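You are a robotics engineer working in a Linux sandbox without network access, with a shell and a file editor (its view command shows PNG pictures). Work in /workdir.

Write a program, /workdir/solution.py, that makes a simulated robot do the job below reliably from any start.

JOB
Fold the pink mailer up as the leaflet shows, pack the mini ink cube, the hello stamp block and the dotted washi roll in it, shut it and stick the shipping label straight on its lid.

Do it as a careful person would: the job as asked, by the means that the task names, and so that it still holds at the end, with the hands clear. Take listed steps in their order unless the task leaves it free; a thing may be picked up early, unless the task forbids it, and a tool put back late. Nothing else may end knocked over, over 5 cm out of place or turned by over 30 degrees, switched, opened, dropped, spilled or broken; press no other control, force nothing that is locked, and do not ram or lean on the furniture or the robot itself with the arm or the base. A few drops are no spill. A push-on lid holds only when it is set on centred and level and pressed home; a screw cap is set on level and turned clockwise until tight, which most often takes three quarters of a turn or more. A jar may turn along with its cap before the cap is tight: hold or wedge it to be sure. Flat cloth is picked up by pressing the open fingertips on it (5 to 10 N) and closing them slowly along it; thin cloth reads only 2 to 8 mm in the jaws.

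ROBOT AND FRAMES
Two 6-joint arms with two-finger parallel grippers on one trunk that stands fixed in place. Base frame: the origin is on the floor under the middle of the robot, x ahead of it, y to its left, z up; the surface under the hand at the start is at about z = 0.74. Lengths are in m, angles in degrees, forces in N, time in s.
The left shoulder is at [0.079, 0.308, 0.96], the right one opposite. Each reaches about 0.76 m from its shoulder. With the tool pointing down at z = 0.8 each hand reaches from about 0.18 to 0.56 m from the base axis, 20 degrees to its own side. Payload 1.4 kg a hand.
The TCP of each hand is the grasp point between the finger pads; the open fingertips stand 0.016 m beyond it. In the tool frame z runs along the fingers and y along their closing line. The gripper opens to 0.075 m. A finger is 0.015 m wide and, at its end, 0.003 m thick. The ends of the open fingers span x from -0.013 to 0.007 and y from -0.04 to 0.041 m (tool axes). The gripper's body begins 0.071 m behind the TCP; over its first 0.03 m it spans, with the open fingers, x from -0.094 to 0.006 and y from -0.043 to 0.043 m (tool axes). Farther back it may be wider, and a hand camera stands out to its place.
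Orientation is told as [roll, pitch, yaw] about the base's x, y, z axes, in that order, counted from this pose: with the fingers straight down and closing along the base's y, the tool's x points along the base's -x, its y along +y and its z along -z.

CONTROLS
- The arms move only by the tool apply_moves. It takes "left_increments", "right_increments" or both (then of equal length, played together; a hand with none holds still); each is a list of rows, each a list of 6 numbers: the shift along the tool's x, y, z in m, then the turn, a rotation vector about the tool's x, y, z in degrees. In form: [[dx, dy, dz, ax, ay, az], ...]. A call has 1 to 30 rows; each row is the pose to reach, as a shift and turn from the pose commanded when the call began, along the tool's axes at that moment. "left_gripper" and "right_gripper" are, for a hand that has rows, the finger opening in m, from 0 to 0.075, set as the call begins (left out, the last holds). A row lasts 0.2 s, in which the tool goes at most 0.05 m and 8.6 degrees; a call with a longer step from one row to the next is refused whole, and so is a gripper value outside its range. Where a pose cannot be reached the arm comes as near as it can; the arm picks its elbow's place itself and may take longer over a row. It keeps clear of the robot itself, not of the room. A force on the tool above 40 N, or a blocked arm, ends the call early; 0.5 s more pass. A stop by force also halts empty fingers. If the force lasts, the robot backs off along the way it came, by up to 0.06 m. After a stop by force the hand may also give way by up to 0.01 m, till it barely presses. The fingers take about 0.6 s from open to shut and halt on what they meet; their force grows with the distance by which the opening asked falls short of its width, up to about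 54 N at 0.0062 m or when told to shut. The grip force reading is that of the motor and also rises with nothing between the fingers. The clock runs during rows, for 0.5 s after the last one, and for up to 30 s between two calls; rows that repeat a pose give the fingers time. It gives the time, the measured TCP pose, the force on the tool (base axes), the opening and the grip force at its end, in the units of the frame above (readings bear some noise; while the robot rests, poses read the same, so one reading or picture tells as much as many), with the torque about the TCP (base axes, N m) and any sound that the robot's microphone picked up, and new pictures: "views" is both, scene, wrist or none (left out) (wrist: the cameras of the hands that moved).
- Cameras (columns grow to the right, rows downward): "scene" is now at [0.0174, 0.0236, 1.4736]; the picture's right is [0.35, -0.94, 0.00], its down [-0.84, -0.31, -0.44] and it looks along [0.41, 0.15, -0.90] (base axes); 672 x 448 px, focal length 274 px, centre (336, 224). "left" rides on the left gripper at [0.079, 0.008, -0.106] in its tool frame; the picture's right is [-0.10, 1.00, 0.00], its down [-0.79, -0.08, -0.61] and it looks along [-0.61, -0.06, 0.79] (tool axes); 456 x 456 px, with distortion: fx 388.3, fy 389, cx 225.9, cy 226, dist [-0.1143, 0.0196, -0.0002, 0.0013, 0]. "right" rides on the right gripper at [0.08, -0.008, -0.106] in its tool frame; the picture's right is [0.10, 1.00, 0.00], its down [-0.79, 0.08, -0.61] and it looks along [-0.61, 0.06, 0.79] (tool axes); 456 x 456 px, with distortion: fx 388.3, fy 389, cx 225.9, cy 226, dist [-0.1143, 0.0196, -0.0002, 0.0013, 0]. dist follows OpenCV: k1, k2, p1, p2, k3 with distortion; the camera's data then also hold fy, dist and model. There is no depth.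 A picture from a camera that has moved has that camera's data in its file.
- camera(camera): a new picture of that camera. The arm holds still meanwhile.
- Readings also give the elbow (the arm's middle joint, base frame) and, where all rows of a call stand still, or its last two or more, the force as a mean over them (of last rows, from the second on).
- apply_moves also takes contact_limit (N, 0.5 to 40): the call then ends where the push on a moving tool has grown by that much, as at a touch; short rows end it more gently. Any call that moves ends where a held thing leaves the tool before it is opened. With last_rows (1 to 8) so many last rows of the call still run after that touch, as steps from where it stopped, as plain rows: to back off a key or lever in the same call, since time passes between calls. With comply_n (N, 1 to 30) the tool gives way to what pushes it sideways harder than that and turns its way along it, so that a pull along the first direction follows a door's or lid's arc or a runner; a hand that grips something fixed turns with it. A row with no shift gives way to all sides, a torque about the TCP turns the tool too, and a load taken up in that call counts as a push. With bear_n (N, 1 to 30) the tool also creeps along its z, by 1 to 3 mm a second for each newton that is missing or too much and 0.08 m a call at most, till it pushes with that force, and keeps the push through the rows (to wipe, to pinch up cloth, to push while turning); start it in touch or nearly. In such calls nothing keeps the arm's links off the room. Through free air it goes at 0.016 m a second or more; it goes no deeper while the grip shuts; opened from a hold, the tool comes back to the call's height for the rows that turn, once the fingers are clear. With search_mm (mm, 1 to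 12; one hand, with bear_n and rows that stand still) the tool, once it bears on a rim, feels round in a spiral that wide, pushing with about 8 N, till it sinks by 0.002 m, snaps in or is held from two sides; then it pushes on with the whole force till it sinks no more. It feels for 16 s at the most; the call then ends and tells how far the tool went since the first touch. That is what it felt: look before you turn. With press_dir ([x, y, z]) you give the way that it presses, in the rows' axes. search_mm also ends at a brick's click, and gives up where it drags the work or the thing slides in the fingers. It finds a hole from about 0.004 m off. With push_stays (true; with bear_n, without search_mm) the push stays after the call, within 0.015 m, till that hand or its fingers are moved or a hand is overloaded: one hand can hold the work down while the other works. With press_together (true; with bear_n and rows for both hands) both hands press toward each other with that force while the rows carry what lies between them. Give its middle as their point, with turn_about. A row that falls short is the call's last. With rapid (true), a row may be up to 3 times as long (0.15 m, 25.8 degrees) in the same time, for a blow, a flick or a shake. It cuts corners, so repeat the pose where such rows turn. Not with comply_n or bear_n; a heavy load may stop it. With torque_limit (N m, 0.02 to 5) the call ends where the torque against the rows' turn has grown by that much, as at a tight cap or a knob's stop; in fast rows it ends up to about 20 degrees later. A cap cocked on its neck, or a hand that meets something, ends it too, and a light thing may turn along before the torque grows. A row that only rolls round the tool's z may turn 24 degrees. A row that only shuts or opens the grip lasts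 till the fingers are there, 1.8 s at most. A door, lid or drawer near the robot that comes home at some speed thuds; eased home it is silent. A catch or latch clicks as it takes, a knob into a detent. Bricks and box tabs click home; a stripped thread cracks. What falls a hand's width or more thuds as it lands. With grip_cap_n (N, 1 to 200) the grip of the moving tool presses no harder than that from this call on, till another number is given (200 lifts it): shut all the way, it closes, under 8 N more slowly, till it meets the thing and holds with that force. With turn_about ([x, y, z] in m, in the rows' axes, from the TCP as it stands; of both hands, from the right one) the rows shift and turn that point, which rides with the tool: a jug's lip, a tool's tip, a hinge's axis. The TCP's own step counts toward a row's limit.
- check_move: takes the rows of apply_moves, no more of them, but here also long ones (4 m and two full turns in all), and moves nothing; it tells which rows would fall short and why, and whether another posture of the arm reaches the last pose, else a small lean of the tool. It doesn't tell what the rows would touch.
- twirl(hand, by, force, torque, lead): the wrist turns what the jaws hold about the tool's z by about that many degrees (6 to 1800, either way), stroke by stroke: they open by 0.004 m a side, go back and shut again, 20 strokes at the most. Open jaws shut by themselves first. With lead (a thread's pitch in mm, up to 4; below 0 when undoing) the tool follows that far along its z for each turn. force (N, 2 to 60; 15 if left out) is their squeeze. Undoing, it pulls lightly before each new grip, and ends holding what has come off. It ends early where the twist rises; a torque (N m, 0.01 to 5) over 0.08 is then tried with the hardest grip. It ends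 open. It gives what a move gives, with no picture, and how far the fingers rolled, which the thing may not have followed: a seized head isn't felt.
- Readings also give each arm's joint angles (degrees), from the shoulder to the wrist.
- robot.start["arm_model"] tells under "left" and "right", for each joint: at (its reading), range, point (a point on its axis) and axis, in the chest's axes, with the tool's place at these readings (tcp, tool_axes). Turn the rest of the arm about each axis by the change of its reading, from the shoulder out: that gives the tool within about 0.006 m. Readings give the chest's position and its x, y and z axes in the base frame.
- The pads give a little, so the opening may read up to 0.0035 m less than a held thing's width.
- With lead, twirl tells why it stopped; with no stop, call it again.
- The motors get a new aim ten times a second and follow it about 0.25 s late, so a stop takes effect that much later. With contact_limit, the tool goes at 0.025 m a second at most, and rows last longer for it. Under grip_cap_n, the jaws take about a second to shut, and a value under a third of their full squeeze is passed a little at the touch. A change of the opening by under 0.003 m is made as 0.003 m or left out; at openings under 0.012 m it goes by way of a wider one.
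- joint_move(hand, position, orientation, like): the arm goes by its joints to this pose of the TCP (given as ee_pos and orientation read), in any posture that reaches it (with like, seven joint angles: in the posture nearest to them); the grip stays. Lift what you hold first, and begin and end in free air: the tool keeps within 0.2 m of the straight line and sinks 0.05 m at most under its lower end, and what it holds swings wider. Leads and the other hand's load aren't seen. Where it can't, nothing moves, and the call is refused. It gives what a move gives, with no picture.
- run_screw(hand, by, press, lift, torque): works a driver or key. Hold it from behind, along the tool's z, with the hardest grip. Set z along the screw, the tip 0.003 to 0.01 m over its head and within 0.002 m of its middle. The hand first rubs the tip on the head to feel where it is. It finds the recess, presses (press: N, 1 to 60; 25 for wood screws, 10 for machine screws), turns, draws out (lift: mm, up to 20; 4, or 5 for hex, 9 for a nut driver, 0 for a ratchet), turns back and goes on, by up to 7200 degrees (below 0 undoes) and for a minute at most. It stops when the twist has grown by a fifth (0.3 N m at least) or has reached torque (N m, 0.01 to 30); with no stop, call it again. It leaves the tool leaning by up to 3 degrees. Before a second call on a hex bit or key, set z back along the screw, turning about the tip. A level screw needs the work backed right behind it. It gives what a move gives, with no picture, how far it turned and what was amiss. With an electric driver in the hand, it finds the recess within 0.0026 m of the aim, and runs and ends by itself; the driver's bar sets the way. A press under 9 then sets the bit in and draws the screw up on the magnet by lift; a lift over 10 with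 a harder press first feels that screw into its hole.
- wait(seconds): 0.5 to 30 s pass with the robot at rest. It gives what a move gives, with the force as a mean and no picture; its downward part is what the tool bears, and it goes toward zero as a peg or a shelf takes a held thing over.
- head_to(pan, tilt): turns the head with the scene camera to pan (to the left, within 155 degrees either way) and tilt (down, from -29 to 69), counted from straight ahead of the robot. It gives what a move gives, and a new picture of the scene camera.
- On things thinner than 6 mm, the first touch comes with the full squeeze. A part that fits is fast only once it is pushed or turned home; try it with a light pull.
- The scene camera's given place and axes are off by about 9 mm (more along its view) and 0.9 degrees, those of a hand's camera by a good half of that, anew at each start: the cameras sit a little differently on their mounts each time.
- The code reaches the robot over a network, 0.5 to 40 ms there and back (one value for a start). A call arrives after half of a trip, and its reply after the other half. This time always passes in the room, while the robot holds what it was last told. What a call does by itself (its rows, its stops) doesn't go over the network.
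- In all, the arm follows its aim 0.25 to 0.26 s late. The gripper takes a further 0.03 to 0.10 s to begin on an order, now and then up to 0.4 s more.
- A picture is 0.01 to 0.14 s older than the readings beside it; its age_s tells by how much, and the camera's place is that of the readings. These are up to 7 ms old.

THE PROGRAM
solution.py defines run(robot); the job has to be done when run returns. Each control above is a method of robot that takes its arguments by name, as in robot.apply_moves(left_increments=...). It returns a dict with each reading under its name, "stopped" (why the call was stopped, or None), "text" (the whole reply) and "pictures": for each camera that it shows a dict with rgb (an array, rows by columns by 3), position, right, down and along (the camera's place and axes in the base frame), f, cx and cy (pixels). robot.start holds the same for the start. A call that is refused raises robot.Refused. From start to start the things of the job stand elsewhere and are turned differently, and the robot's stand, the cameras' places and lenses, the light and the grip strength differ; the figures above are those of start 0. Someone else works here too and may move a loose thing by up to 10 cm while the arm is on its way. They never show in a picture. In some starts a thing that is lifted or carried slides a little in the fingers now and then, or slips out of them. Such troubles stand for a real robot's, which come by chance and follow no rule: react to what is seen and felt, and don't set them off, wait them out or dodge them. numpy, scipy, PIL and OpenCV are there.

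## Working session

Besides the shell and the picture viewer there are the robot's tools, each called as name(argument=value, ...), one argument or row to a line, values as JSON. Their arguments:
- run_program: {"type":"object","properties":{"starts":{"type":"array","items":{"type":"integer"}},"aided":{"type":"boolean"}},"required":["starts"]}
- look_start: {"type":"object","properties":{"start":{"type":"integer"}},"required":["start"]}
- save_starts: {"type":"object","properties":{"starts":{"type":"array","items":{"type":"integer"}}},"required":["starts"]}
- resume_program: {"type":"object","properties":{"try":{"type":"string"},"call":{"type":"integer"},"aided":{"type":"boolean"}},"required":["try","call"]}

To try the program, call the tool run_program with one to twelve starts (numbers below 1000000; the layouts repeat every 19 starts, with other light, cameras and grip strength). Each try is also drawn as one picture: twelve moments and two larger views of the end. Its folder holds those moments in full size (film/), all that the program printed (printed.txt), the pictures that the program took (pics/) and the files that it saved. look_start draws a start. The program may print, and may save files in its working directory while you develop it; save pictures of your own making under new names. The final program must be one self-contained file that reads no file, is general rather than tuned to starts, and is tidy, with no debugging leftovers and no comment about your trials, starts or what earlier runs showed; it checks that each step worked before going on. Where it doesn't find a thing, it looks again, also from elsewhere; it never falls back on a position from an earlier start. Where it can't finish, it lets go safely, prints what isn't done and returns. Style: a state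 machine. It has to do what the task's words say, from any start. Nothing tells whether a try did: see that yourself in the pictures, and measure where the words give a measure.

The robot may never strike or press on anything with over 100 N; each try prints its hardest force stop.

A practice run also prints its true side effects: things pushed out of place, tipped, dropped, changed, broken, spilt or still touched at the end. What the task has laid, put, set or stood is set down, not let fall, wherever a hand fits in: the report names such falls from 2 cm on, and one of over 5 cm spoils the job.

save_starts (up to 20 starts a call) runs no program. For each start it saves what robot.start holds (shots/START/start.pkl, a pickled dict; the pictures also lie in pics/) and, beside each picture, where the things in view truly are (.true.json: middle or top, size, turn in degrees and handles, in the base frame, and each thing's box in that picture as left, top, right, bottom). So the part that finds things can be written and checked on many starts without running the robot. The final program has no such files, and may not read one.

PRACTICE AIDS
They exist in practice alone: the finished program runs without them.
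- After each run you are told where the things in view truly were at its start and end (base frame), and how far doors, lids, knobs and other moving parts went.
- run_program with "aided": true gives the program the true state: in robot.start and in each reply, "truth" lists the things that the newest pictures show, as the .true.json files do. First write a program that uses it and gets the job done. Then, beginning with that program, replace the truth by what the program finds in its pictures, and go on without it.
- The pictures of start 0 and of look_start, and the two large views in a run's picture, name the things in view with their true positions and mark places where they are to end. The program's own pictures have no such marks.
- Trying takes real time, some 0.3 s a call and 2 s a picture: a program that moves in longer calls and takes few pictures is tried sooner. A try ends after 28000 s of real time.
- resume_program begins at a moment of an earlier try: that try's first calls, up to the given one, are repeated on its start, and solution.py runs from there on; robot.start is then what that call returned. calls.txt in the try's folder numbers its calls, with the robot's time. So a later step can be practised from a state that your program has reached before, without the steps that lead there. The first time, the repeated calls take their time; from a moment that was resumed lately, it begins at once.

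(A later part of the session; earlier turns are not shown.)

```bash
cd /workdir && dev/py dev/build.py lib && cat dev/mv.py | head -30 && dev/py - <<'E'
import sys; sys.path.insert(0,'dev')
from mv import *
ims=[]
for r in ('092_start144','092_start148'):
    D=pickle.load(open(f'runs/{r}/f0006teal.pkl','rb')); v=unplain(D['view'])
    c=v.project(vec(190,207,10)); x0,y0=int(c[0])-60,int(c[1])-45
    im=cv2.resize(np.ascontiguousarray(v.rgb[y0:y0+90,x0:x0+120]),None,fx=6,fy=6,interpolation=cv2.INTER_CUBIC)
    for X,Z,col in ((152,146,(255,0,0)),(142,146,(255,255,0)),(132,146,(0,255,255))):
        p=(v.project(np.array([(X,100,Z),(X,300,Z)]))-(x0,y0)+.5)*6
        cv2.line(im,tuple(p[0].astype(int)),tuple(p[1].astype(int)),col,1)
    ims.append(im); print(v.pose[:3,3],v.given[:3,3])
cv2.imwrite('tmp/m.png',np.hstack(ims)[...,::-1])
E
```

```text
"""mv.py RUN FROM TO [x,y,z] : a tool point's place per move"""
import sys,glob,pickle
from lib import *
def moves(d):
    f=open(d+'/moves.pkl','rb')
    while True:
        try: yield pickle.load(f)
        except EOFError: return
def rundir(r): r=str(r); return glob.glob('/workdir/runs/%03d_%s'%(int(r.split('.')[0]),'start'+r.split('.')[1] if '.' in r else '*'))[0]
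def tracker_at(d,n):
    fs=sorted(glob.glob(d+'/u*.pkl')); fs=[f for f in fs if int(f[-8:-4])<=n] or fs[:1]
    return unplain(pickle.load(open(fs[-1],'rb'))['post'])
if __name__=='__main__':
    d=rundir(sys.argv[1]); at=vec(*map(float,sys.argv[4].split(','))) if len(sys.argv)>4 else vec(0,0,0)
    for n,w,h,a,q,wf in moves(d):
        if int(sys.argv[2])<=n<=int(sys.argv[3]):
            a=unplain(a); tr=tracker_at(d,n); B=inverse(tr.box); tq=(a.goal+a.give()-q)/JOINT_GIVE
            P=true_chain(h,q-JOINT_FLEX*tq,tr.errors(h),a.heading[0]).pose; Gp=true_chain(h,a.goal,tr.errors(h)).pose
            print(n,w,h,place(B@P,at),place(B@Gp,at),'dq',(q-a.goal).round(2),'hd',a.heading,wf)
[ 22.7   0.1 720.6] [ 21.6   0.  724.6]
[ 20.8  -0.2 727.2] [ 21.5   0.1 724.6]
```

View /workdir/tmp/m.png

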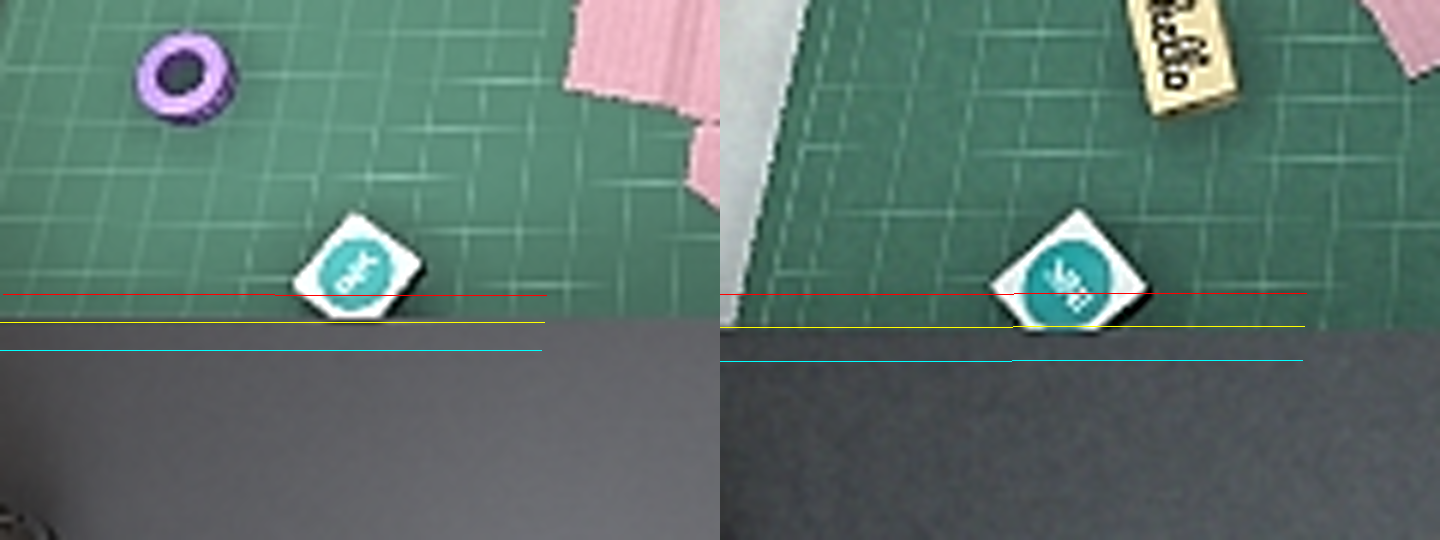

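```bash
cd /workdir && dev/py - <<'E'
from ed import *
sub("return view.mask_of(lumps + [lattice(*BASE_PLATE)], 2","return view.mask_of(lumps + [lattice(*BASE_PLATE) - 12 * EX], 2")
E
dev/py dev/build.py lib; dev/py - <<'E'
import sys; sys.path.insert(0,'dev')
from mv import *
from lay import LAY
for k,L in LAY.items(): print(k,{n[:9]:np.round(v).astype(int).tolist() for n,v in L.items()})
class Fk: tracker=None
for r in ('092_start144','092_start148'):
  for f in sorted(glob.glob(f'runs/{r}/f0*teal.pkl'))[:14]:
    D=pickle.load(open(f,'rb')); v=unplain(D['view']); th=object.__new__(Thing); th.__dict__.update(D['self'])
    tr=tracker_at('runs/'+r,6); a=list(D['a']); a[0]=tr.robot_mask(v)
    s=th.spot(v,*a[:2],0); ok=th.find(v,*a); print(f[5:],v.name,s,ok and plan_of(th.pose))
E
grep -h "ink" runs/092_start144/log.txt | head -2 | cut -c1-300; ls shots | wc -l
```

```text
0 {'pink mail': [348, 98, 4], 'mini ink ': [437, 487, -9], 'hello sta': [502, 320, -109], 'dotted wa': [361, 406, -152], 'shipping ': [397, -196, 0], 'green pro': [382, 119, 0]}
1 {'pink mail': [352, 1, 1], 'mini ink ': [571, 204, -170], 'hello sta': [514, 273, 171], 'dotted wa': [395, 386, -133], 'shipping ': [446, -313, 1], 'green pro': [427, 2, 1]}
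2 {'pink mail': [341, 43, -3], 'mini ink ': [498, 384, 74], 'hello sta': [541, 198, -38], 'dotted wa': [280, 331, -142], 'shipping ': [396, -226, 1]}
3 {'pink mail': [244, 58, 1], 'mini ink ': [448, 404, -46], 'hello sta': [343, 413, 78], 'dotted wa': [476, 325, 42], 'shipping ': [339, -256, 1], 'green pro': [319, 59, 1]}
4 {'pink mail': [295, 103, 0], 'mini ink ': [412, 479, 122], 'hello sta': [394, 366, 179], 'dotted wa': [526, 377, -35], 'shipping ': [385, -212, 0], 'green pro': [370, 103, 0]}
5 {'pink mail': [287, -31, 0], 'mini ink ': [496, 133, 50], 'hello sta': [270, 340, 143], 'dotted wa': [304, 220, -132], 'shipping ': [378, -345, 0]}
6 {'pink mail': [377, 34, -115], 'mini ink ': [418, 385, -50], 'hello sta': [264, 382, 162], 'dotted wa': [537, 180, 80], 'shipping ': [396, -290, 1], 'label fee': [441, -289, 1], 'green pro': [374, 24, 1]}
7 {'pink mail': [256, 20, -1], 'mini ink ': [497, 242, -179], 'hello sta': [347, 230, 88], 'dotted wa': [482, 120, 16], 'shipping ': [343, -296, -1]}
8 {'pink mail': [293, -16, 0], 'mini ink ': [407, 316, -80], 'hello sta': [334, 298, -46], 'dotted wa': [516, 162, -88], 'shipping ': [383, -331, 0]}
9 {'pink mail': [394, 2, 1], 'mini ink ': [301, 192, 83], 'hello sta': [609, 216, -156], 'dotted wa': [438, 296, -56], 'shipping ': [490, -312, 1], 'label fee': [535, -311, 1], 'green pro': [469, 3, 1]}
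10 {'pink mail': [254, -219, -42], 'mini ink ': [367, 56, -55], 'hello sta': [507, -19, 159], 'dotted wa': [536, -205, 11], 'shipping ': [38, -501, -45], 'mailer le': [481, -501, -45]}
11 {'pink mail': [319, -81, -7], 'mini ink ': [203, 204, 56], 'hello sta': [421, 188, 173], 'dotted wa': [300, 301, 98], 'shipping ': [381, -309, -2]}
12 {'pink mail': [361, 146, -14], 'mini ink ': [250, 336, -31], 'hello sta': [501, 469, -149], 'dotted wa': [519, 283, 54], 'shipping ': [428, -197, -1]}
13 {'pink mail': [279, 40, 4], 'mini ink ': [271, 296, 81], 'hello sta': [264, 374, 179], 'dotted wa': [369, 250, 168], 'shipping ': [337, -306, 0], 'green pro': [322, 9, 0]}
14 {'pink mail': [477, 15, -59], 'mini ink ': [322, 149, 36], 'hello sta': [491, 210, -174], 'shipping ': [477, -369, -1], 'green pro': [468, -54, -1], 'dotted wa': [400, 290, 0]}
15 {'pink mail': [424, -52, -149], 'mini ink ': [198, 212, 135], 'hello sta': [294, 180, -72], 'dotted wa': [420, 172, 80], 'shipping ': [383, -375, -1], 'green pro': [374, -60, -1]}
16 {'pink mail': [437, 53, -116], 'mini ink ': [251, 228, 131], 'hello sta': [445, 405, -169], 'dotted wa': [523, 264, 16], 'shipping ': [428, -281, -2], 'green pro': [421, 34, -2]}
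17 {'pink mail': [356, 47, 52], 'mini ink ': [216, 363, 139], 'hello sta': [359, 422, 139], 'dotted wa': [475, 342, -93], 'shipping ': [385, -231, 0], 'green pro': [367, 84, 0]}
18 {'pink mail': [470, 14, -10], 'mini ink ': [478, 261, -83], 'hello sta': [599, 241, 51], 'dotted wa': [341, 332, -143], 'shipping ': [537, -295, 0], 'green pro': [519, 20, 0]}
092_start144/f0006teal.pkl scene [191.4 207.7  18. ] [191.6 208.7 -34.3]
092_start144/f0007teal.pkl scene [191.4 209.7  18. ] [191.4 208.7 -34.7]
092_start144/f0010teal.pkl scene [191.4 209.7  18. ] [191.4 208.7 -34.7]
092_start144/f0012teal.pkl right None False
092_start144/f0014teal.pkl right None False
092_start144/f0016teal.pkl right None False
092_start144/f0018teal.pkl left None False
092_start144/f0020teal.pkl left None False
092_start144/f0022teal.pkl left None False
092_start144/f0024teal.pkl left None False
092_start144/f0026teal.pkl left None False
092_start144/f0028teal.pkl right None False
092_start144/f0036teal.pkl scene [197.8 212.   18. ] [196.2 211.6 -33.4]
092_start144/f0037teal.pkl scene [197.8 212.   18. ] [196.2 211.4 -32.6]
092_start148/f0006teal.pkl scene [186.4 212.   18. ] [184.6 211.  -45.2]
092_start148/f0007teal.pkl scene [186.4 212.   18. ] [184.8 211.  -45.3]
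092_start148/f0010teal.pkl scene [186.4 212.   18. ] [184.6 211.  -45.2]
092_start148/f0012teal.pkl right None False
092_start148/f0014teal.pkl right None False
092_start148/f0016teal.pkl right None False
092_start148/f0018teal.pkl left None False
092_start148/f0020teal.pkl right None False
092_start148/f0022teal.pkl left None False
092_start148/f0024teal.pkl left None False
092_start148/f0032teal.pkl scene [187.7 218.7  18. ] [188.5 217.3 -44.5]
092_start148/f0033teal.pkl scene [187.7 218.7  18. ] [188.5 217.3 -44.5]
092_start148/f0036teal.pkl scene [187.7 218.7  18. ] [188.5 217.1 -44.5]
092_start148/f0038teal.pkl right None False
!! survey: the ink cube is nowhere to be seen
!! survey: the ink cube is nowhere to be seen
19
```

```bash
cd /workdir && (dev/py dev/dry.py 11 15 14 > tmp/d1.txt 2>&1 & dev/py dev/dry.py 16 17 10 > tmp/d2.txt 2>&1; wait; cat tmp/d1.txt tmp/d2.txt); dev/lg 92.147 | cut -c1-400 | head -12; sed -n 95,175p src/10_geometry.py
```

```text
Traceback (most recent call last):
  File "/workdir/dev/dry.py", line 69, in <module>
    for a in sys.argv[1:]: v=list(map(int,a.split(','))); dry(v[0],v[1:] or (0,0,0))
                                                          ~~~^^^^^^^^^^^^^^^^^^^^^^^
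  File "/workdir/dev/dry.py", line 61, in dry
    st_=job.state; job.step()
                   ~~~~~~~~^^
  File "/workdir/dev/lib.py", line 2451, in step
    self.state, self.failures = getattr(self, self.state)(), 0
                                ~~~~~~~~~~~~~~~~~~~~~~~~~^^
  File "/workdir/dev/lib.py", line 2212, in lift_front
    lift_front_wall(self.worker)
    ~~~~~~~~~~~~~~~^^^^^^^^^^^^^
  File "/workdir/dev/lib.py", line 1620, in lift_front_wall
    if 4.5 < hand.body.reply[hand.name + "_grasp_force"] < 11:
             ~~~~~~~~~~~~~~~^^^^^^^^^^^^^^^^^^^^^^^^^^^^
KeyError: 'left_grasp_force'
Traceback (most recent call last):
  File "/workdir/dev/dry.py", line 69, in <module>
    for a in sys.argv[1:]: v=list(map(int,a.split(','))); dry(v[0],v[1:] or (0,0,0))
                                                          ~~~^^^^^^^^^^^^^^^^^^^^^^^
  File "/workdir/dev/dry.py", line 61, in dry
    st_=job.state; job.step()
                   ~~~~~~~~^^
  File "/workdir/dev/lib.py", line 2451, in step
    self.state, self.failures = getattr(self, self.state)(), 0
                                ~~~~~~~~~~~~~~~~~~~~~~~~~^^
  File "/workdir/dev/lib.py", line 2212, in lift_front
    lift_front_wall(self.worker)
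    ~~~~~~~~~~~~~~~^^^^^^^^^^^^^
  File "/workdir/dev/lib.py", line 1620, in lift_front_wall
    if 4.5 < hand.body.reply[hand.name + "_grasp_force"] < 11:
             ~~~~~~~~~~~~~~~^^^^^^^^^^^^^^^^^^^^^^^^^^^^
KeyError: 'left_grasp_force'
147: 105 raise_lid l;!the left hand cannot reach [572. -19.  17.];120 raise_lid left f1;!the left hand cannot reach [572. -20.  17.];143 raise_lid left f2;!the left hand cannot reach [573. -20.   6.];165 raise_lid left f3;!the left hand cannot reach [573. -20.   6.];186 give_up l;!! Not done: folding the mailer up, packing it, shutting it, sticking the label on;

def shifted(pose, shift):
    return frame(shift) @ pose


def blend(a, b, share):
    rotation = a[:3, :3] @ turn(share * rotvec_of(a[:3, :3].T @ b[:3, :3]))
    return frame(a[:3, 3] + share * (b[:3, 3] - a[:3, 3]), rotation)


def apart(a, b):
    """Distance and angle between two poses."""
    cosine = (np.sum(a[:3, :3] * b[:3, :3]) - 1) / 2
    return norm(a[:3, 3] - b[:3, 3]), np.degrees(np.arccos(np.clip(cosine, -1, 1)))


def lying(x, y, yaw, z=0.0):
    return frame((x, y, z), turn(yaw * EZ))


def plan_of(pose):
    """x, y and yaw of a level pose."""
    return vec(pose[0, 3], pose[1, 3], atan2(pose[1, 0], pose[0, 0]))


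def lattice(*axes):
    return np.stack(np.meshgrid(*axes, indexing="ij"), axis=-1).reshape(-1, len(axes)).astype(float)


def between(value, *rows):
    """Interpolates in a table whose first column is the argument."""
    table = np.array(rows, float)
    return [np.interp(value, table[:, 0], column) for column in table.T[1:]]


def stance(point, camera_side, *leans, at=(0, 0, 0)):
    """A hand pose with the tool's point `at` on a point: fingers down and camera to a compass side,
    then the wrist leant by each (angle, compass side) in turn."""
    rotation = turn((camera_side + 180) * EZ) @ DOWN
    for lean, towards in leans:
        rotation = turn(lean * vec(-sin(towards), cos(towards), 0)) @ rotation
    return frame(point, rotation) @ frame(-vec(*at))


def to_world(position):
    return 1000 * np.asarray(position, float) - MAT_HEIGHT * EZ


# ---------------------------------------------------------------------------------------------
# Kinematics. A hand's pose has the tool's axes and its origin midway between the fingers' ends.

SHOULDER = {hand: vec(60, 300 * SIDE[hand], 960 - MAT_HEIGHT) for hand in HANDS}
JOINT_RANGE = np.array([[-148, 173], [-88, 118], [2, 175], [-88, 88], [2, 178], [-118, 118]], float)
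LINKS = vec(20, 264, np.hypot(245, 60), 74, 0)
FOREARM_BEND = atan2(60, 245)
WRIST_TO_TIP = vec(44, 0, 166.3 + TIP_BEYOND_TCP)
LINK_MASS = (1.47, 0.98, 0.47, 0.4, 0.8)
JOINT_FLEX = vec(0.04, 0.04, 0.05, 0.4, 0.4, 0.4)  # degrees per N m
JOINT_PLAY = vec(0.16, 0, 0, 0.08, 0.09, 0)


class Chain:
    """An arm at given joint angles: the joints' points and axes and the hand's pose."""

    def __init__(self, hand, q, links=LINKS, mount=np.eye(4)):
        sense = -SIDE[hand]
        out = vec(cos(q[0]), sense * sin(q[0]), 0)
        across = vec(-out[1], out[0], 0)
        pitch = q[1] + q[2] + q[3]
        slopes = vec(90, q[1], q[1] + q[2] - FOREARM_BEND, pitch, pitch + 90)
        ways = np.outer(sin(slopes), out) + np.outer(cos(slopes), EZ)
        steps = ways[:4] * links[:4, None]
        steps[0] += links[4] * across
        points = SHOULDER[hand] + np.cumsum([np.zeros(3), *steps, np.zeros(3)], axis=0)
        z = ways[3] * sin(q[4]) + sense * across * cos(q[4])
        x = ways[4] * cos(q[5]) + sense * cross(z, ways[4]) * sin(q[5])
        rotation = np.array([x, cross(z, x), z]).T
        self.points = place(mount, points)
        self.axes = np.array([sense * EZ, across, across, across, sense * ways[4], sense * z]) @ mount[:3, :3].T
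        self.ways = np.array([*ways[:4], across]) @ mount[:3, :3].T
        self.pose = mount @ frame(points[5] + rotation @ WRIST_TO_TIP, rotation)
```

```bash
cd /workdir && sed -i "s/r\[h+'_finger_gap'\]=gaps\[h\]\/1000/r[h+'_finger_gap']=gaps[h]\/1000; r[h+'_grasp_force']=7/" dev/dry.py && (dev/py dev/dry.py 11 15 14 > tmp/d1.txt 2>&1 & dev/py dev/dry.py 16 17 10 > tmp/d2.txt 2>&1; wait; cat tmp/d1.txt tmp/d2.txt); sed -n 175,234p src/10_geometry.py; dev/py - <<'E'
import sys; sys.path.insert(0,'dev')
from lib import *
def pose(angle, out=0, up=0):
    point = (HALF_DEPTH + 163 * cos(angle), 67.4 + out, 163 * sin(angle) + up)
    return stance(point, 180, (max(25, angle), 180), (6, 90), at=(6, 30, 0))
for y in (-80,-56,-30,0,50):
  print(y,[ (x,round(solve_arm('left',lying(x,y,0)@pose(0))[1],1)) for x in (330,340,352,360,370,380)], solve_arm('left',lying(352,y,0)@pose(0))[0])
E
```

```text
11 teal[395 294 45 ] tan[474 267 0 ] drag[346 16 -1 ] | side_wall/click_side_wall l-hh 3, change_sides/stand_by> r-hh 2, side_wall/click_side_wall r-CMDhh -1, pack/pick> l-plate 10, pack/pick l-plate 10, pack/carry l-plate 10, leave_label/move r-plate 8 17s
15 tan[ 389 240 -180 ] purple[469 202 -15 ] drag[346 -48 -0 ] teal[428 155 45 ] | side_wall/click_side_wall l-CMDhh 2, side_wall/click_side_wall r-hh 4, pack/park l-hh 3, leave_label/move r-plate 8 19s
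14 teal[343 236 -90 ] drag[354 -44 -0 ] | side_wall/click_side_wall r-hh 4 17s
16 purple[520 283 -75 ] teal[401 323 90 ] drag[354 44 -0 ] | side_wall/click_side_wall l-hh 5, side_wall/click_side_wall r-CMDhh -5 17s
17 drag[338 80 0 ] drag[354 80 0 ] teal[397 348 90 ] | side_wall/click_side_wall r-CMDhh -6, pack/park> l-room 3, pack/put_aside l-plate 11 17s
10 purple[ 293 -463 -75 ] tan[ 228 -500 45 ] teal[ 228 -415 180 ] drag[374 -68 -11 ] teal[ 403 -353 -180 ] !! take_label: the label is out of reach | raise_lid/swing_lid> r-leaf -6, raise_lid/swing_lid r-leaf -2, other_ears/tuck_back_ear> l-feeder -20, other_ears/tuck_back_ear l-feeder -16, other_ears/tuck_front_ear> l-feeder -8, pack/put_aside> r-plate 8, pack/carry r-plate 10, wing/fold_wing> l-feeder -28, wing/fold_wing l-feeder -26, wing/hold_front_wall> l-feeder -5 18s

    def levers(self, point):
        """Motion of a point of the hand in mm per radian of each joint."""
        return np.cross(self.axes, point - self.points)

    def gravity(self):
        """Torque of the arm's weight on each joint in N m."""
        p, z = self.points, self.pose[:3, 2]
        centres = np.array([(p[1] + p[2]) / 2, (p[2] + p[3]) / 2, 0.2 * p[3] + 0.8 * p[4], p[4] + 5 * z, p[4] + 80 * z])
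        torque = np.zeros(6)
        for joint in range(1, 6):
            moment = np.dot(LINK_MASS[joint - 1:], centres[joint - 1:] - p[joint])
            torque[joint] = cross(moment, -0.00981 * EZ) @ self.axes[joint]
        return torque


def solve_arm(hand, pose):
    """Joint angles of the nominal arm for a pose, and how far they stay inside its limits."""
    sense = -SIDE[hand]
    x, z = pose[:3, 0], pose[:3, 2]
    wrist = pose[:3, 3] - pose[:3, :3] @ WRIST_TO_TIP - SHOULDER[hand]
    swing = atan2(wrist[1], wrist[0])
    out = vec(cos(swing), sin(swing), 0)
    sideways = np.degrees(np.arcsin(np.clip(z[1] * out[0] - z[0] * out[1], -1, 1)))
    pitch = atan2(z @ out, z[2]) % 360
    reach, rise = wrist @ out - LINKS[0] - LINKS[3] * sin(pitch), wrist[2] - LINKS[3] * cos(pitch)
    upper, fore, span = LINKS[1], LINKS[2], np.hypot(reach, rise)
    bend = np.degrees(np.arccos(np.clip((span ** 2 - upper ** 2 - fore ** 2) / (2 * upper * fore), -1, 1)))
    lift = atan2(reach, rise) - atan2(fore * sin(bend), upper + fore * cos(bend))
    unrolled = out * cos(pitch) - EZ * sin(pitch)
    roll = atan2(cross(unrolled, x) @ z, unrolled @ x)
    elbow = bend + FOREARM_BEND
    q = vec(sense * swing, lift, elbow, pitch - lift - elbow, 90 - sense * sideways, sense * roll)
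    return q, min((q - JOINT_RANGE[:, 0]).min(), (JOINT_RANGE[:, 1] - q).min(), upper + fore - span)


def read_pose(reply, hand):
    rotation = Rotation.from_euler("xyz", reply[hand + "_orientation"], degrees=True).as_matrix() @ DOWN
    return frame(to_world(reply[hand + "_ee_pos"]) + TIP_BEYOND_TCP * rotation[:, 2], rotation)


def read_joints(reply, hand):
    """Joint angles, refined by the position reading, which has finer steps than they have."""
    q = (np.delete(reply[hand + "_joint angles"], 2) * 3 + solve_arm(hand, read_pose(reply, hand))[0]) / 4
    chain = Chain(hand, q)
    tcp = place(chain.pose, -TIP_BEYOND_TCP * EZ)
    levers = np.radians(chain.levers(tcp))
    miss = to_world(reply[hand + "_ee_pos"]) - tcp
    return q + levers @ np.linalg.solve(levers.T @ levers + np.eye(3), miss)


def true_chain(hand, q, errors, swing=0.0):
    """The real arm at read joint angles; swing is the way (-1 to 1) the first joint last went."""
    load = Chain(hand, q).gravity()
    play = np.tanh(20 * load)
    play[0] = -swing
    mount = frame(errors[0:3]) @ about(SHOULDER[hand], errors[3:6])
    return Chain(hand, q + errors[6:12] + JOINT_FLEX * load + JOINT_PLAY * play, LINKS + errors[12:17], mount)


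-80 [(330, np.float64(8.0)), (340, np.float64(0.0)), (352, np.float64(-9.7)), (360, np.float64(-16.2)), (370, np.float64(-24.5)), (380, np.float64(-32.7))] [34.2 85.1 13.8 57.1 99.2 33.6]
-56 [(330, np.float64(21.9)), (340, np.float64(13.7)), (352, np.float64(3.7)), (360, np.float64(-3.0)), (370, np.float64(-11.4)), (380, np.float64(-19.8))] [32.2 78.2 27.6 49.8 98.3 31.7]
-30 [(330, np.float64(36.2)), (340, np.float64(27.7)), (352, np.float64(17.4)), (360, np.float64(10.6)), (370, np.float64(2.0)), (380, np.float64(-6.7))] [29.9 70.3 43.6 41.4 97.4 29.6]
0 [(330, np.float64(51.3)), (340, np.float64(42.6)), (352, np.float64(32.1)), (360, np.float64(25.0)), (370, np.float64(16.2)), (380, np.float64(7.3))] [27.1 64.9 54.4 35.8 96.2 27.1]
50 [(330, np.float64(63.0)), (340, np.float64(61.1)), (352, np.float64(53.3)), (360, np.float64(46.0)), (370, np.float64(36.7)), (380, np.float64(27.5))] [22.1 58.9 66.3 29.5 94.1 22.5]
```

```bash
cd /workdir && dev/py - <<'E'
from ed import *
sub("""                 (178 - spread_out(NEAREST_SPOTS, plans)[..., 0].min(axis=1)) / 2]""",
"""                 (178 - spread_out(NEAREST_SPOTS, plans)[..., 0].min(axis=1)) / 2,
                 norm(spread_out(fingers, plans)[:, -1] - SHOULDER[leading_hand(room)]) - 595]""")
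E
W=230 dev/lg 92.137 685 712; grep -n "would meet" runs/092_start137/log.txt | head -3 | cut -c1-600; grep -l "would meet" runs/*/log.txt | tr '\n' ' '
```

```text
[686] look lrs box [369.9 107.   -5. ] T376,108,-5 agr 0.95 220/108/39 front=87(89) back=90(91) lid=91(92) flap=89(88) lo=90(90) lt=81(81) li=98(98) lfe=90(89) lbe=90 lw=90 ro=89(90) rt=81(86) ri=98(94) rfe=90(89) rbe=90 rw=90(95)
[687] lay_label r[2 -21 102] e[-1.1 -1.2 -5.6] F[0 0 1] g0.3/48 W3/3 lo:90 white:386,85,86,-95 t53
[691] lay_label r[-17 -24 67] e[2.1 -3.9 1.2] F[-0 1 -0] g0.3/48 W2/2 :T374,109,-5 white:378,82,68,-95 t12
== 691 leave_label right f0 t=991.6
[692] travel l[26 -25 77] e[0.3 0.9 -2.8] F[-0 0 1] g22.8/0 W1/3 
[694] look ls box [371.1 106.6  -4.8] T374,109,-5 agr 0.77 41/29 front=87(89) back=90(91) lid=91(92) flap=89(88) lo=90(90) lt=81(81) li=98(98) lfe=90(89) lbe=90 lw=90 ro=89(90) rt=81(86) ri=98(94) rfe=90(89) rbe=90 rw=90(95)
[695] press_on l[23 -23 61] e[-2.7 3.3 -4.4] F[-0 -0 2] g0.0/16 W4/2 
[699] press_on l[22 -26 56] e[-3.9 0.3 -1 ] F[0 0 -2] g0.0/16 W6/1 lid:92 white:377,83,68,-95 t16
[700] press_on l[23 -26 56] e[-3.4 0.2 -1.6] F[0 0 -11] g0.0/16 W15/1 
[701] leave_label r[-23 -21 63] e[1 -1.9 -0.2] F[0 0 0] g10.2/0 W15/4 white:374,83,62,-95 t13
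  call 702 apply_moves {'right hand out of reach, approached as far as the arm can': 'row 15 (row 15: the arm would meet the other arm; short by 0.005 m and 0.0 degrees)'}
[702] leave_label r[-75 -21 57] e[4.4 -1.4 -30.9] F[-4 0 8] g10.2/0 W15/5 white:373,83,58,-95 t8
!! leave_label: the label does not come off the finger
== 702 leave_label right f1 t=1005.4
[703] let_go l[22 -25 57] e[-4.5 0.4 -0.9] F[1 0 0] g0.0/16 W6/5 white:373,83,56,-95 t5
[704] let_go l[22 -24 73] e[-4.6 1.8 -4.8] F[0 0 2] g0.0/16 W3/5 white:373,83,54,-95 t3
[705] back_off l[17 -23 69] e[-4.4 1.1 -3.8] F[0 -0 1] g0.0/17 W2/4 
[706] back_off l[24 -10 110] e[-2.1 2.7 -6 ] F[-0 -0 2] g0.0/17 W2/5 
[708] travel l[24 -24 79] e[-1.8 1.6 -0.7] F[0 -0 0] g0.0/17 W4/5 
[710] look ls box [375.8 107.8  -1.7] T374,109,-5 agr 0.64 13/124 front=87(89) back=90(91) lid=91(92) flap=89(88) lo=90(90) lt=81(81) li=98(98) lfe=90(89) lbe=90 lw=90 ro=89(90) rt=81(86) ri=98(94) rfe=90(89) rbe=90 rw=90(95)
[711] press_on l[25 -25 66] e[-0.8 1.2 0.6] F[0 -0 -0] g0.0/16 W1/4 
622:  call 702 apply_moves {'right hand out of reach, approached as far as the arm can': 'row 15 (row 15: the arm would meet the other arm; short by 0.005 m and 0.0 degrees)'}
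672:  call 749 apply_moves {'right hand out of reach, approached as far as the arm can': 'row 6 (row 6: the arm would meet the other arm; short by 0.005 m and 0.0 degrees)'}
runs/018_start1/log.txt runs/039_start1/log.txt runs/054_start1/log.txt runs/071_start1/log.txt runs/073_start1/log.txt runs/079_start103/log.txt runs/082_start103/log.txt runs/088_start135/log.txt runs/088_start142/log.txt runs/089_start135/log.txt runs/092_start137/log.txt 
```

```bash
cd /workdir && dev/py dev/build.py lib && cat dev/at.py && dev/py - <<'E'
import sys; sys.path.insert(0,'dev')
from at import *
job=job_at('92.137',702); b=job.body; box=job.tracker.box; st=job.label_style
L=arm_lumps('left',b.chain('left',b.joints('left')),0)
for name,pts in (('hand',skin(L[:-3],12)),('upper',skin(L[-3:],12)),('plate',skin([lattice(*BASE_PLATE)],12))):
    print(name,[(w,round(clearance('right',b.chain('right',b.joints_for('right',box@laying(st,10,*w,10))[0]),10,pts))) for w in ((0,0),(-2,22),(0,45),(0,55),(25,55))])
E
grep -n "other_arm" src/*.py | cut -c1-170
```

```text
"""job_at(RUN,CALL): an offline Job restored from a checkpoint"""
import lib; from lib import *; from mv import *
_p=lib._print; import dry; lib._print=_p
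def job_at(run,n):
    d=rundir(run); _,ck=pickle.load(open(d+f'/c{n:04d}.pkl','rb')); F=dry.Fake()
    for m in moves(d):
        if m[0]<=n: F.q[m[2]]=m[4]
    F.start=dry.reply_for(F.q,F.g); job=Job(F); load_job(job,ck); return job
hand [((0, 0), 18), ((-2, 22), 30), ((0, 45), 30), ((0, 55), 30), ((25, 55), 30)]
upper [((0, 0), 14), ((-2, 22), 4), ((0, 45), -5), ((0, 55), -9), ((25, 55), -17)]
plate [((0, 0), 30), ((-2, 22), 30), ((0, 45), 30), ((0, 55), 28), ((25, 55), 28)]
src/55_hand.py:41:    def other_arm(self, hand):
src/55_hand.py:48:        return np.vstack([self.fixed, card_points(self.tracker.panels()), self.other_arm(hand), *things])
src/55_hand.py:191:        points, base = np.vstack([self.room.fixed, self.room.other_arm(self.name)]), skin([lattice(*BASE_PLATE)], 16)
```

```bash
cd /workdir && dev/py - <<'E'
from ed import *
sub("self.body.gap(other))[:-3], 20)","self.body.gap(other)), 20)")
sub("            (p[1], p[2], 48)]","            (p[1], p[2], 42)]")
sub("""        points, base = np.vstack([self.room.fixed, self.room.other_arm(self.name)]), skin([lattice(*BASE_PLATE)], 16)

        def room(pose):
            q, spare = self.body.joints_for(self.name, self.world(pose))
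            asked = Chain(self.name, q + give_for(self.name, q, -force * EZ))
            return min(spare, clearance(self.name, self.body.chain(self.name, q), gap, points),
                       clearance(self.name, asked, gap, base) - 13)
""","""        name, other, body = self.name, OTHER[self.name], self.body
        points, base = np.vstack([self.room.fixed, self.room.other_arm(name)]), skin([lattice(*BASE_PLATE)], 16)
        other_chain = body.chain(other, body.joints(other))

        def room(pose):
            q, spare = body.joints_for(name, self.world(pose))
            asked = Chain(name, q + give_for(name, q, -force * EZ))
            upper_arm = skin(arm_lumps(name, asked, gap)[-1:], 20)
            return min(spare, clearance(name, body.chain(name, q), gap, points), clearance(name, asked, gap, base) - 13,
                       clearance(other, other_chain, body.gap(other), upper_arm))
""")
redef("    def leave_label(",'''    def leave_label(self):
        """The label sticks to the lower finger, so it is held down while that is drawn away."""
        body, name, style, box = self.body, self.worker.name, self.label_style, self.tracker.box
        away = box @ laying(style, 10, 0, 52, 10)
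        if apart(body.pose(name), away)[0] > 20:
            hold_label(self.helper)
            if body.gap(name) < 5:
                body.move(name, box @ laying(style, 10, gap=10), gap=10)
            body.move(name, box @ laying(style, 10, -2, 22, 10), away, speed=20)
        require(apart(body.pose(name), away)[0] < 20, "the label does not come off the finger")
        body.arms[name].in_step = False
        return "press_label"
''')
E
sed -i 's/F.g\[ot\])\[:-3\],16)/F.g[ot]),16)/' dev/dry.py; dev/py dev/build.py lib; dev/py - <<'E'
import sys; sys.path.insert(0,'dev')
from at import *
job=job_at('92.137',691); b=job.body; box=job.tracker.box; st=job.label_style; hand=job.helper
spot = (LABEL_PLACE + 26 * EX) * (1, SIDE[hand.name], 1)
G=lattice((90, 112, 135), (15, 28, 40, 47), (90, 72, 58, 45))
poses = [stance(spot, camera_side, (lean, towards), at=(6, 0, 0)) for camera_side, lean, towards in G]
t=time.time(); p=hand.roomiest(poses,0,11); print(time.time()-t,[g for g,q in zip(G,poses) if q is p])
L=arm_lumps('left',b.chain('left',b.joints_for('left',hand.world(p))[0]),0)
for name,pts in (('hand',skin(L[:-3],12)),('upper',skin(L[-3:],12))):
    print(name,[(w,round(clearance('right',b.chain('right',b.joints_for('right',box@laying(st,10,*w,10))[0]),10,pts))) for w in ((0,0),(-2,22),(0,45),(0,52))])
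job=job_at('92.147',105); R=job.room
for h in HANDS: job.body.swing({h:R.parked[h]})
for spot in ((200,200),(200,360),(200,30),(250,100),(200,-200),(560,300),(560,0)):
    spot=vec(*spot,18); hand="left" if spot[1] > 0 else "right"; home = SIDE[hand] * atan2(*(SHOULDER[hand] - spot)[1::-1]); pts=R.obstacles(hand); o=[]
    for cs,lean,tw in [(home+s,-18,home+s) for s in (0,-90,60)]+[(180,-30,180),(180,-45,180),(90,25,0),(90,30,-40),(120,35,-20),(60,15,-90)]:
        rotation = stance(spot, SIDE[hand] * cs, (lean, SIDE[hand] * tw)); pose = rotation @ frame(-place(CAMERA_MOUNT[hand], 270 * EZ))
        o.append(int((pose@CAMERA_MOUNT[hand])[0,3]) if R.allows(hand,[pose],OPEN,pts,24) else None)
    print(spot,o)
E
```

```text
0.3726942539215088 [array([135.,  47.,  72.])]
hand [((0, 0), 23), ((-2, 22), 30), ((0, 45), 30), ((0, 52), 30)]
upper [((0, 0), 8), ((-2, 22), 5), ((0, 45), 0), ((0, 52), 0)]Traceback (most recent call last):
  File "<stdin>", line 12, in <module>
  File "/workdir/dev/lib.py", line 1138, in swing
    self.play({hand: self.arms[hand].goal + np.outer(shares, q - self.arms[hand].goal) for hand, q in ends.items()},
    ~~~~~~~~~^^^^^^^^^^^^^^^^^^^^^^^^^^^^^^^^^^^^^^^^^^^^^^^^^^^^^^^^^^^^^^^^^^^^^^^^^^^^^^^^^^^^^^^^^^^^^^^^^^^^^^^
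              grips=grips)
              ^^^^^^^^^^^^
  File "/workdir/dev/lib.py", line 1077, in play
    self.send(commands, grips, **options)
    ~~~~~~~~~^^^^^^^^^^^^^^^^^^^^^^^^^^^^
  File "/workdir/dev/lib.py", line 2573, in spy_send
    try: return _send(self,commands,*a,**k)
                ~~~~~^^^^^^^^^^^^^^^^^^^^^^
  File "/workdir/dev/lib.py", line 1059, in send
    raise Trouble(f"a move was cut short ({problem})")
lib.Trouble: a move was cut short ('text')
```

```bash
cd /workdir && dev/py - <<'E'
import sys; sys.path.insert(0,'dev')
from at import *
job=job_at('92.137',702); b=job.body; box=job.tracker.box; st=job.label_style; hand=job.helper
def show(q,tag,st=st):
  L=arm_lumps('left',b.chain('left',q),0)
  print(tag,q.round(),[[round(clearance('right',b.chain('right',b.joints_for('right',box@laying(st,10,*w,10))[0]),10,skin(l,10))) for w in ((0,0),(0,52))] for l in (L[:-3],L[-3:-2],L[-2:-1],L[-1:])])
show(b.joints('left'),'actual')
spot = (LABEL_PLACE + 26 * EX) * (1, SIDE[hand.name], 1)
for g in ((135,47,72),(112,47,58),(112,47,90),(90,47,72),(90,40,45),(90,28,45),(112,47,45),(135,47,45)):
    q,sp=b.joints_for('left',hand.world(stance(spot,g[0],g[1:],at=(6,0,0)))); show(q,(g,round(sp)))
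for s in ((-1,-10),(1,10),(-1,0),(1,0),(-1,10),(1,20),(-1,20)): show(b.joints('left'),(s,round(b.joints_for('right',box@laying(s,10,0,52,10))[1]),round(b.joints_for('right',box@laying(s,10,0,0,10))[1])),s)
job=job_at('92.147',105); R=job.room
for h in HANDS: job.robot.q[h]=job.body.arms[h].goal=job.body.joints_for(h,R.parked[h])[0]
job.body.reply=dry.reply_for(job.robot.q,job.robot.g)
for spot in ((200,200),(200,360),(200,30),(250,100),(200,-200),(560,300),(560,0)):
    spot=vec(*spot,18); hand="left" if spot[1] > 0 else "right"; home = SIDE[hand] * atan2(*(SHOULDER[hand] - spot)[1::-1]); pts=R.obstacles(hand); o=[]
    for cs,lean,tw in [(home+s,-18,home+s) for s in (0,-90,60)]+[(180,-30,180),(180,-45,180),(90,25,0),(90,30,-40),(120,35,-20),(60,15,-90)]:
        rotation = stance(spot, SIDE[hand] * cs, (lean, SIDE[hand] * tw)); pose = rotation @ frame(-place(CAMERA_MOUNT[hand], 270 * EZ))
        o.append(int((pose@CAMERA_MOUNT[hand])[0,3]) if R.allows(hand,[pose],OPEN,pts,24) else None)
    print(spot,o)
E
grep -h "label_style\|take_label r\[\|take_label l\[" runs/088_start136/log.txt | head -3 | cut -c1-200; for r in 079_start101 084_start120 088_start136 088_start138 092_start146 092_start137; do dev/py - <<E
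import sys,glob,pickle; sys.path.insert(0,'dev')
from lib import *
f=sorted(glob.glob('runs/$r/c*.pkl'))[-1]; s=str(pickle.load(open(f,'rb'))[1]); i=s.find('label_style'); print('$r',s[i:i+30])
E
done
```

```text
actual [ 33.  35.  94.  45.  75. -61.] [[16, 30], [30, 30], [30, 30], [19, -3]]
((135, 47, 72), 36) [ 17.  47.  84.  52.  44. -35.] [[24, 30], [30, 30], [30, 30], [8, 1]]
((112, 47, 58), 17) [ 20.  55.  69.  71.  46. -60.] [[30, 30], [30, 30], [15, 21], [-4, -8]]
((112, 47, 90), 43) [ 18.  30. 111.  22.  45. -48.] [[15, 30], [30, 30], [30, 30], [30, 11]]
((90, 47, 72), 40) [ 19.  39.  94.  48.  43. -77.] [[26, 30], [30, 30], [30, 30], [18, 4]]
((90, 40, 45), 11) [ 24.  55.  64.  77.  55. -77.] [[30, 30], [30, 30], [7, 18], [-11, -15]]
((90, 28, 45), 23) [ 28.  48.  74.  65.  64. -68.] [[30, 30], [30, 30], [21, 30], [-4, -15]]
((112, 47, 45), 3) [ 21.  64.  52.  85.  50. -61.] [[30, 30], [30, 30], [-15, 20], [-18, -19]]
((135, 47, 45), 3) [ 20.  68.  48.  85.  51. -39.] [[30, 30], [24, 30], [-16, 27], [-17, -21]]
((-1, -10), 21, 24) [ 33.  35.  94.  45.  75. -61.] [[16, 30], [30, 30], [30, 30], [19, -3]]
((1, 10), -38, -30) [ 33.  35.  94.  45.  75. -61.] [[15, 30], [30, 30], [30, 30], [30, 30]]
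((-1, 0), 44, 48) [ 33.  35.  94.  45.  75. -61.] [[19, 30], [30, 30], [30, 30], [30, 24]]
((1, 0), -47, -38) [ 33.  35.  94.  45.  75. -61.] [[17, 30], [30, 30], [30, 30], [30, 30]]
((-1, 10), 54, 56) [ 33.  35.  94.  45.  75. -61.] [[15, 30], [30, 30], [30, 30], [30, 20]]
((1, 20), -30, -23) [ 33.  35.  94.  45.  75. -61.] [[15, 30], [30, 30], [30, 30], [30, 30]]
((-1, 20), 58, 62) [ 33.  35.  94.  45.  75. -61.] [[15, 30], [30, 30], [30, 30], [30, 30]]
[200. 200.  18.] [None, None, None, None, None, 304, 307, 266, 296]
[200. 360.  18.] [None, None, None, None, None, None, 307, None, None]
[200.  30.  18.] [None, None, None, None, None, 304, None, None, 296]
[250. 100.  18.] [199, None, 158, 214, None, 354, None, None, 346]
[ 200. -200.   18.] [None, None, None, None, None, 304, 307, 266, None]
[560. 300.  18.] [None, None, None, None, None, None, None, None, None]
[560.   0.  18.] [None, None, None, None, None, None, None, None, None]
[707] take_label r[-45 -325 73] e[-3.2 -2.2 -2 ] F[0 0 0] g30.1 W3/3 
[711] take_label r[-29 -323 81] e[0.3 0.5 0.1] F[-1 0 1] g30.1 W3/3 white:339,-256,77,-89
[712] take_label r[-35 -323 75] e[-3.6 -0.4 -3 ] F[2 -1 -1] g16.1 W2/2 
079_start101 label_style': (-1, -10)}}
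084_start120 label_style': (-1, -10)}}
088_start136 label_style': (-1, -10)}}
088_start138 label_style': (-1, -10)}}
092_start146 label_style': (-1, -10)}}
092_start137 label_style': (-1, -10)}}
```

```bash
cd /workdir && dev/py - <<'E'
from ed import *
sub("""            views = (self.vantage(hand, spot, home + side, -18, home + side, 270) for side in (0, -90, 60))
""","""            bearings = [(home + side, -18, home + side) for side in (0, -90, 60)] + [(home, 12, home), (90, 30, -40), (90, 25, 0)]
            views = (self.vantage(hand, spot, *bearing, 270) for bearing in bearings)
""")
sub("""        styles = [(side * SIDE[name], heading * side * SIDE[name]) for heading in (10, 0, 20, -10, -20, -35, -48) for side in (1, -1)]
""","""        far_across = SIDE[name] * self.tracker.box[1, 3] < -60  # the wrist then has to keep away from the other shoulder
        headings = (0, -10, 10, -20) if far_across else (10, 0, 20, -10, -20, -35, -48)
        styles = [(side * SIDE[name], heading * side * SIDE[name]) for heading in headings for side in (1, -1)]
""")
E
dev/py dev/build.py lib; (dev/py dev/dry.py 0 1 2 3 4 5 6 7 8  > tmp/d1.txt 2>&1 & dev/py dev/dry.py 9 11 12 13 14 15 16 17 18 > tmp/d2.txt 2>&1; wait; cat tmp/d1.txt tmp/d2.txt | sed 's/side_wall\/click_side_wall/CSW/g'); dev/py dev/build.py dev fail=6 from=92.137:659
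```

```text
0 tan[ 492 371 -180 ] drag[354 116 0 ] | CSW r-hh 2, CSW r-CMDhh -10, pack/park> l-room 3, pack/park> r-room 3 21s
1 teal[592 305 90 ] | CSW r-hh 4, pack/park l-hh 3 21s
2 purple[399 353 135 ] tan[ 418 425 -180 ] drag[346 84 0 ] | make_room/put_aside l-plate 9, CSW r-hh 5, CSW r-CMDhh -7, pack/park> l-room 3, leave_label/move r-plate 8 23s
3 drag[290 68 0 ] drag[354 68 0 ] | square_up/drag l-plate 7, other_ears/tuck_front_ear r-feeder 5, CSW r-CMDhh -5 23s
4 tan[400 379 0 ] drag[342 100 0 ] drag[354 100 0 ] | CSW r-CMDhh -10, pack/park> l-room 3 23s
5 purple[411 222 135 ] teal[491 234 0 ] drag[334 -20 0 ] drag[354 -20 0 ] tan[391 342 0 ] | CSW r-hh 4, pack/park l-hh 4, leave_label/hold_label l-CMDhh -1 25s
6 purple[540 279 -15 ] drag[346 32 0 ] tan[398 384 0 ] | CSW l-hh 1, change_sides/stand_by> r-hh 1, CSW r-CMDhh -3, leave_label/move r-plate 8 23s
7 teal[506 280 90 ] tan[406 282 0 ] purple[487 353 -45 ] drag[302 28 -0 ] drag[354 28 -0 ] | square_up/drag> l-plate 9, square_up/drag l-plate 3, CSW l-hh 4, CSW r-CMDhh -2 33s
8 purple[ 516 236 -180 ] drag[338 -8 0 ] drag[354 -8 0 ] | CSW r-hh 4, pack/park l-hh 3 23s
9 tan[ 614 270 -180 ] teal[393 362 0 ] drag[354 12 0 ] | CSW l-hh 3, change_sides/stand_by> r-hh 4, CSW r-CMDhh 2 22s
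11 teal[395 294 45 ] tan[474 267 0 ] drag[346 16 -1 ] | CSW l-hh 3, change_sides/stand_by> r-hh 2, CSW r-CMDhh -1, pack/pick> l-plate 10, pack/pick l-plate 10, pack/carry l-plate 10, leave_label/move r-plate 8 22s
12 teal[ 391 395 -180 ] purple[511 357 -30 ] drag[354 116 -0 ] | CSW r-hh 2, CSW r-CMDhh -11, pack/park> r-room 3 22s
13 purple[392 261 75 ] drag[294 20 0 ] drag[354 20 0 ] | CSW l-hh 4, change_sides/stand_by> r-hh 4, CSW r-CMDhh 0, leave_label/hold_label l-CMDhh 0 29s
14 tan[ 483 258 -180 ] teal[564 280 -90 ] drag[354 0 -0 ] | CSW l-hh 5, CSW r-CMDhh 4 22s
15 tan[ 410 263 -180 ] purple[489 226 -15 ] drag[346 -16 -0 ] teal[428 167 45 ] | CSW r-hh 3, pack/park l-hh 2, leave_label/move r-plate 8 24s
16 purple[520 283 -75 ] teal[401 323 90 ] drag[354 44 -0 ] | CSW l-hh 5, CSW r-CMDhh -5 22s
17 drag[338 80 0 ] drag[354 80 0 ] teal[397 348 90 ] | CSW r-CMDhh -6, pack/park> l-room 3, pack/put_aside l-plate 11 22s
18 tan[589 356 0 ] purple[409 380 120 ] teal[ 489 356 -180 ] drag[390 104 0 ] drag[398 28 0 ] | raise_lid/pry_lid l-CMDhh 4 24s
```

resume_program(
  try="092_start137",
  call=659,
  aided=true,
)

```text
start 137: the program ran to its end; ended at 1068 s after 77 calls; force stops 0; side effects: none; picture: runs/096_start137/film.png
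truly, at the start (base frame, m): pink mailer middle [0.295, 0.103, 0.75], turned -90.0 degrees; mini ink cube middle [0.412, 0.479, 0.758], turned 32.0 degrees; pink mailer inside top [0.299, 0.103, 0.752], turned -90.0 degrees; hello stamp block middle [0.394, 0.366, 0.758], turned 89.0 degrees; dotted washi roll middle [0.526, 0.377, 0.757], turned -125.0 degrees; shipping label middle [0.385, -0.212, 0.824], turned -90.0 degrees; pink mailer right outer wall middle [0.295, -0.007, 0.75], turned to 0.0 degrees (shut 90.0, open 0.0); pink mailer right front ear middle [0.218, 0.001, 0.75], turned to -0.0 degrees (shut 90.0, open 0.0); pink mailer front wall middle [0.217, 0.103, 0.75], turned to 0.0 degrees (shut 90.0, open 0.0); pink mailer right wall top middle [0.295, -0.037, 0.75], turned to -0.0 degrees (shut 90.0, open 0.0); pink mailer right back ear middle [0.371, 0.0, 0.75], turned to 0.0 degrees (shut 90.0, open 0.0); pink mailer right inner wall middle [0.295, -0.066, 0.75], turned to -0.0 degrees (shut 90.0, open 0.0); pink mailer back wall middle [0.373, 0.103, 0.75], turned to -0.0 degrees (shut 90.0, open 0.0); green project mat middle [0.37, 0.103, 0.744], turned -90.0 degrees; pink mailer left inner wall middle [0.295, 0.272, 0.75], turned to -0.0 degrees (shut 90.0, open 0.0); pink mailer left front ear middle [0.218, 0.205, 0.75], turned to -0.0 degrees (shut 90.0, open 0.0)
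truly, at the end (base frame, m): shipping label middle [0.373, 0.087, 0.803], turned -94.0 degrees; label feeder middle [0.431, -0.212, 0.786], turned -90.0 degrees; pink mailer left wall top middle [0.383, 0.188, 0.804], turned to 80.9 degrees (shut 90.0, open 0.0); pink mailer left inner wall middle [0.383, 0.185, 0.779], turned to 98.2 degrees (shut 90.0, open 0.0); pink mailer front wall middle [0.324, 0.113, 0.777], turned to 89.2 degrees (shut 90.0, open 0.0); pink mailer tuck flap middle [0.327, 0.113, 0.776], turned to 88.1 degrees (shut 90.0, open 0.0); pink mailer lid middle [0.376, 0.108, 0.801], turned to 91.4 degrees (shut 90.0, open 0.0); pink mailer right wall top middle [0.369, 0.029, 0.804], turned to 85.5 degrees (shut 90.0, open 0.0); pink mailer back wall middle [0.427, 0.104, 0.777], turned to 91.2 degrees (shut 90.0, open 0.0); pink mailer right outer wall middle [0.368, 0.025, 0.777], turned to 89.5 degrees (shut 90.0, open 0.0); green project mat middle [0.37, 0.103, 0.744], turned -90.0 degrees; pink mailer right inner wall middle [0.369, 0.032, 0.778], turned to 93.7 degrees (shut 90.0, open 0.0)
truly, parts that move: pink mailer right outer wall turns from 90 (shut) to 0 (open) degrees: 0 at the start, 0 to 90.5 on the way, 89.5 at the end; pink mailer right front ear turns from 90 (shut) to 0 (open) degrees: -0 at the start, -0 to -0 on the way, -0 at the end; pink mailer front wall turns from 90 (shut) to 0 (open) degrees: 0 at the start, 0 to 90.1 on the way, 89.2 at the end; pink mailer right wall top turns from 90 (shut) to 0 (open) degrees: -0 at the start, -0 to 85.5 on the way, 85.5 at the end; pink mailer right back ear turns from 90 (shut) to 0 (open) degrees: 0 at the start, 0 to 90.1 on the way, 89.4 at the end; pink mailer right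 inner wall turns from 90 (shut) to 0 (open) degrees: -0 at the start, -0 to 96.6 on the way, 93.7 at the end; pink mailer back wall turns from 90 (shut) to 0 (open) degrees: -0 at the start, -0 to 91.4 on the way, 91.2 at the end; pink mailer left inner wall turns from 90 (shut) to 0 (open) degrees: -0 at the start, -0 to 98.3 on the way, 98.2 at the end
The mailer is folded, packed, shut and labelled.
```

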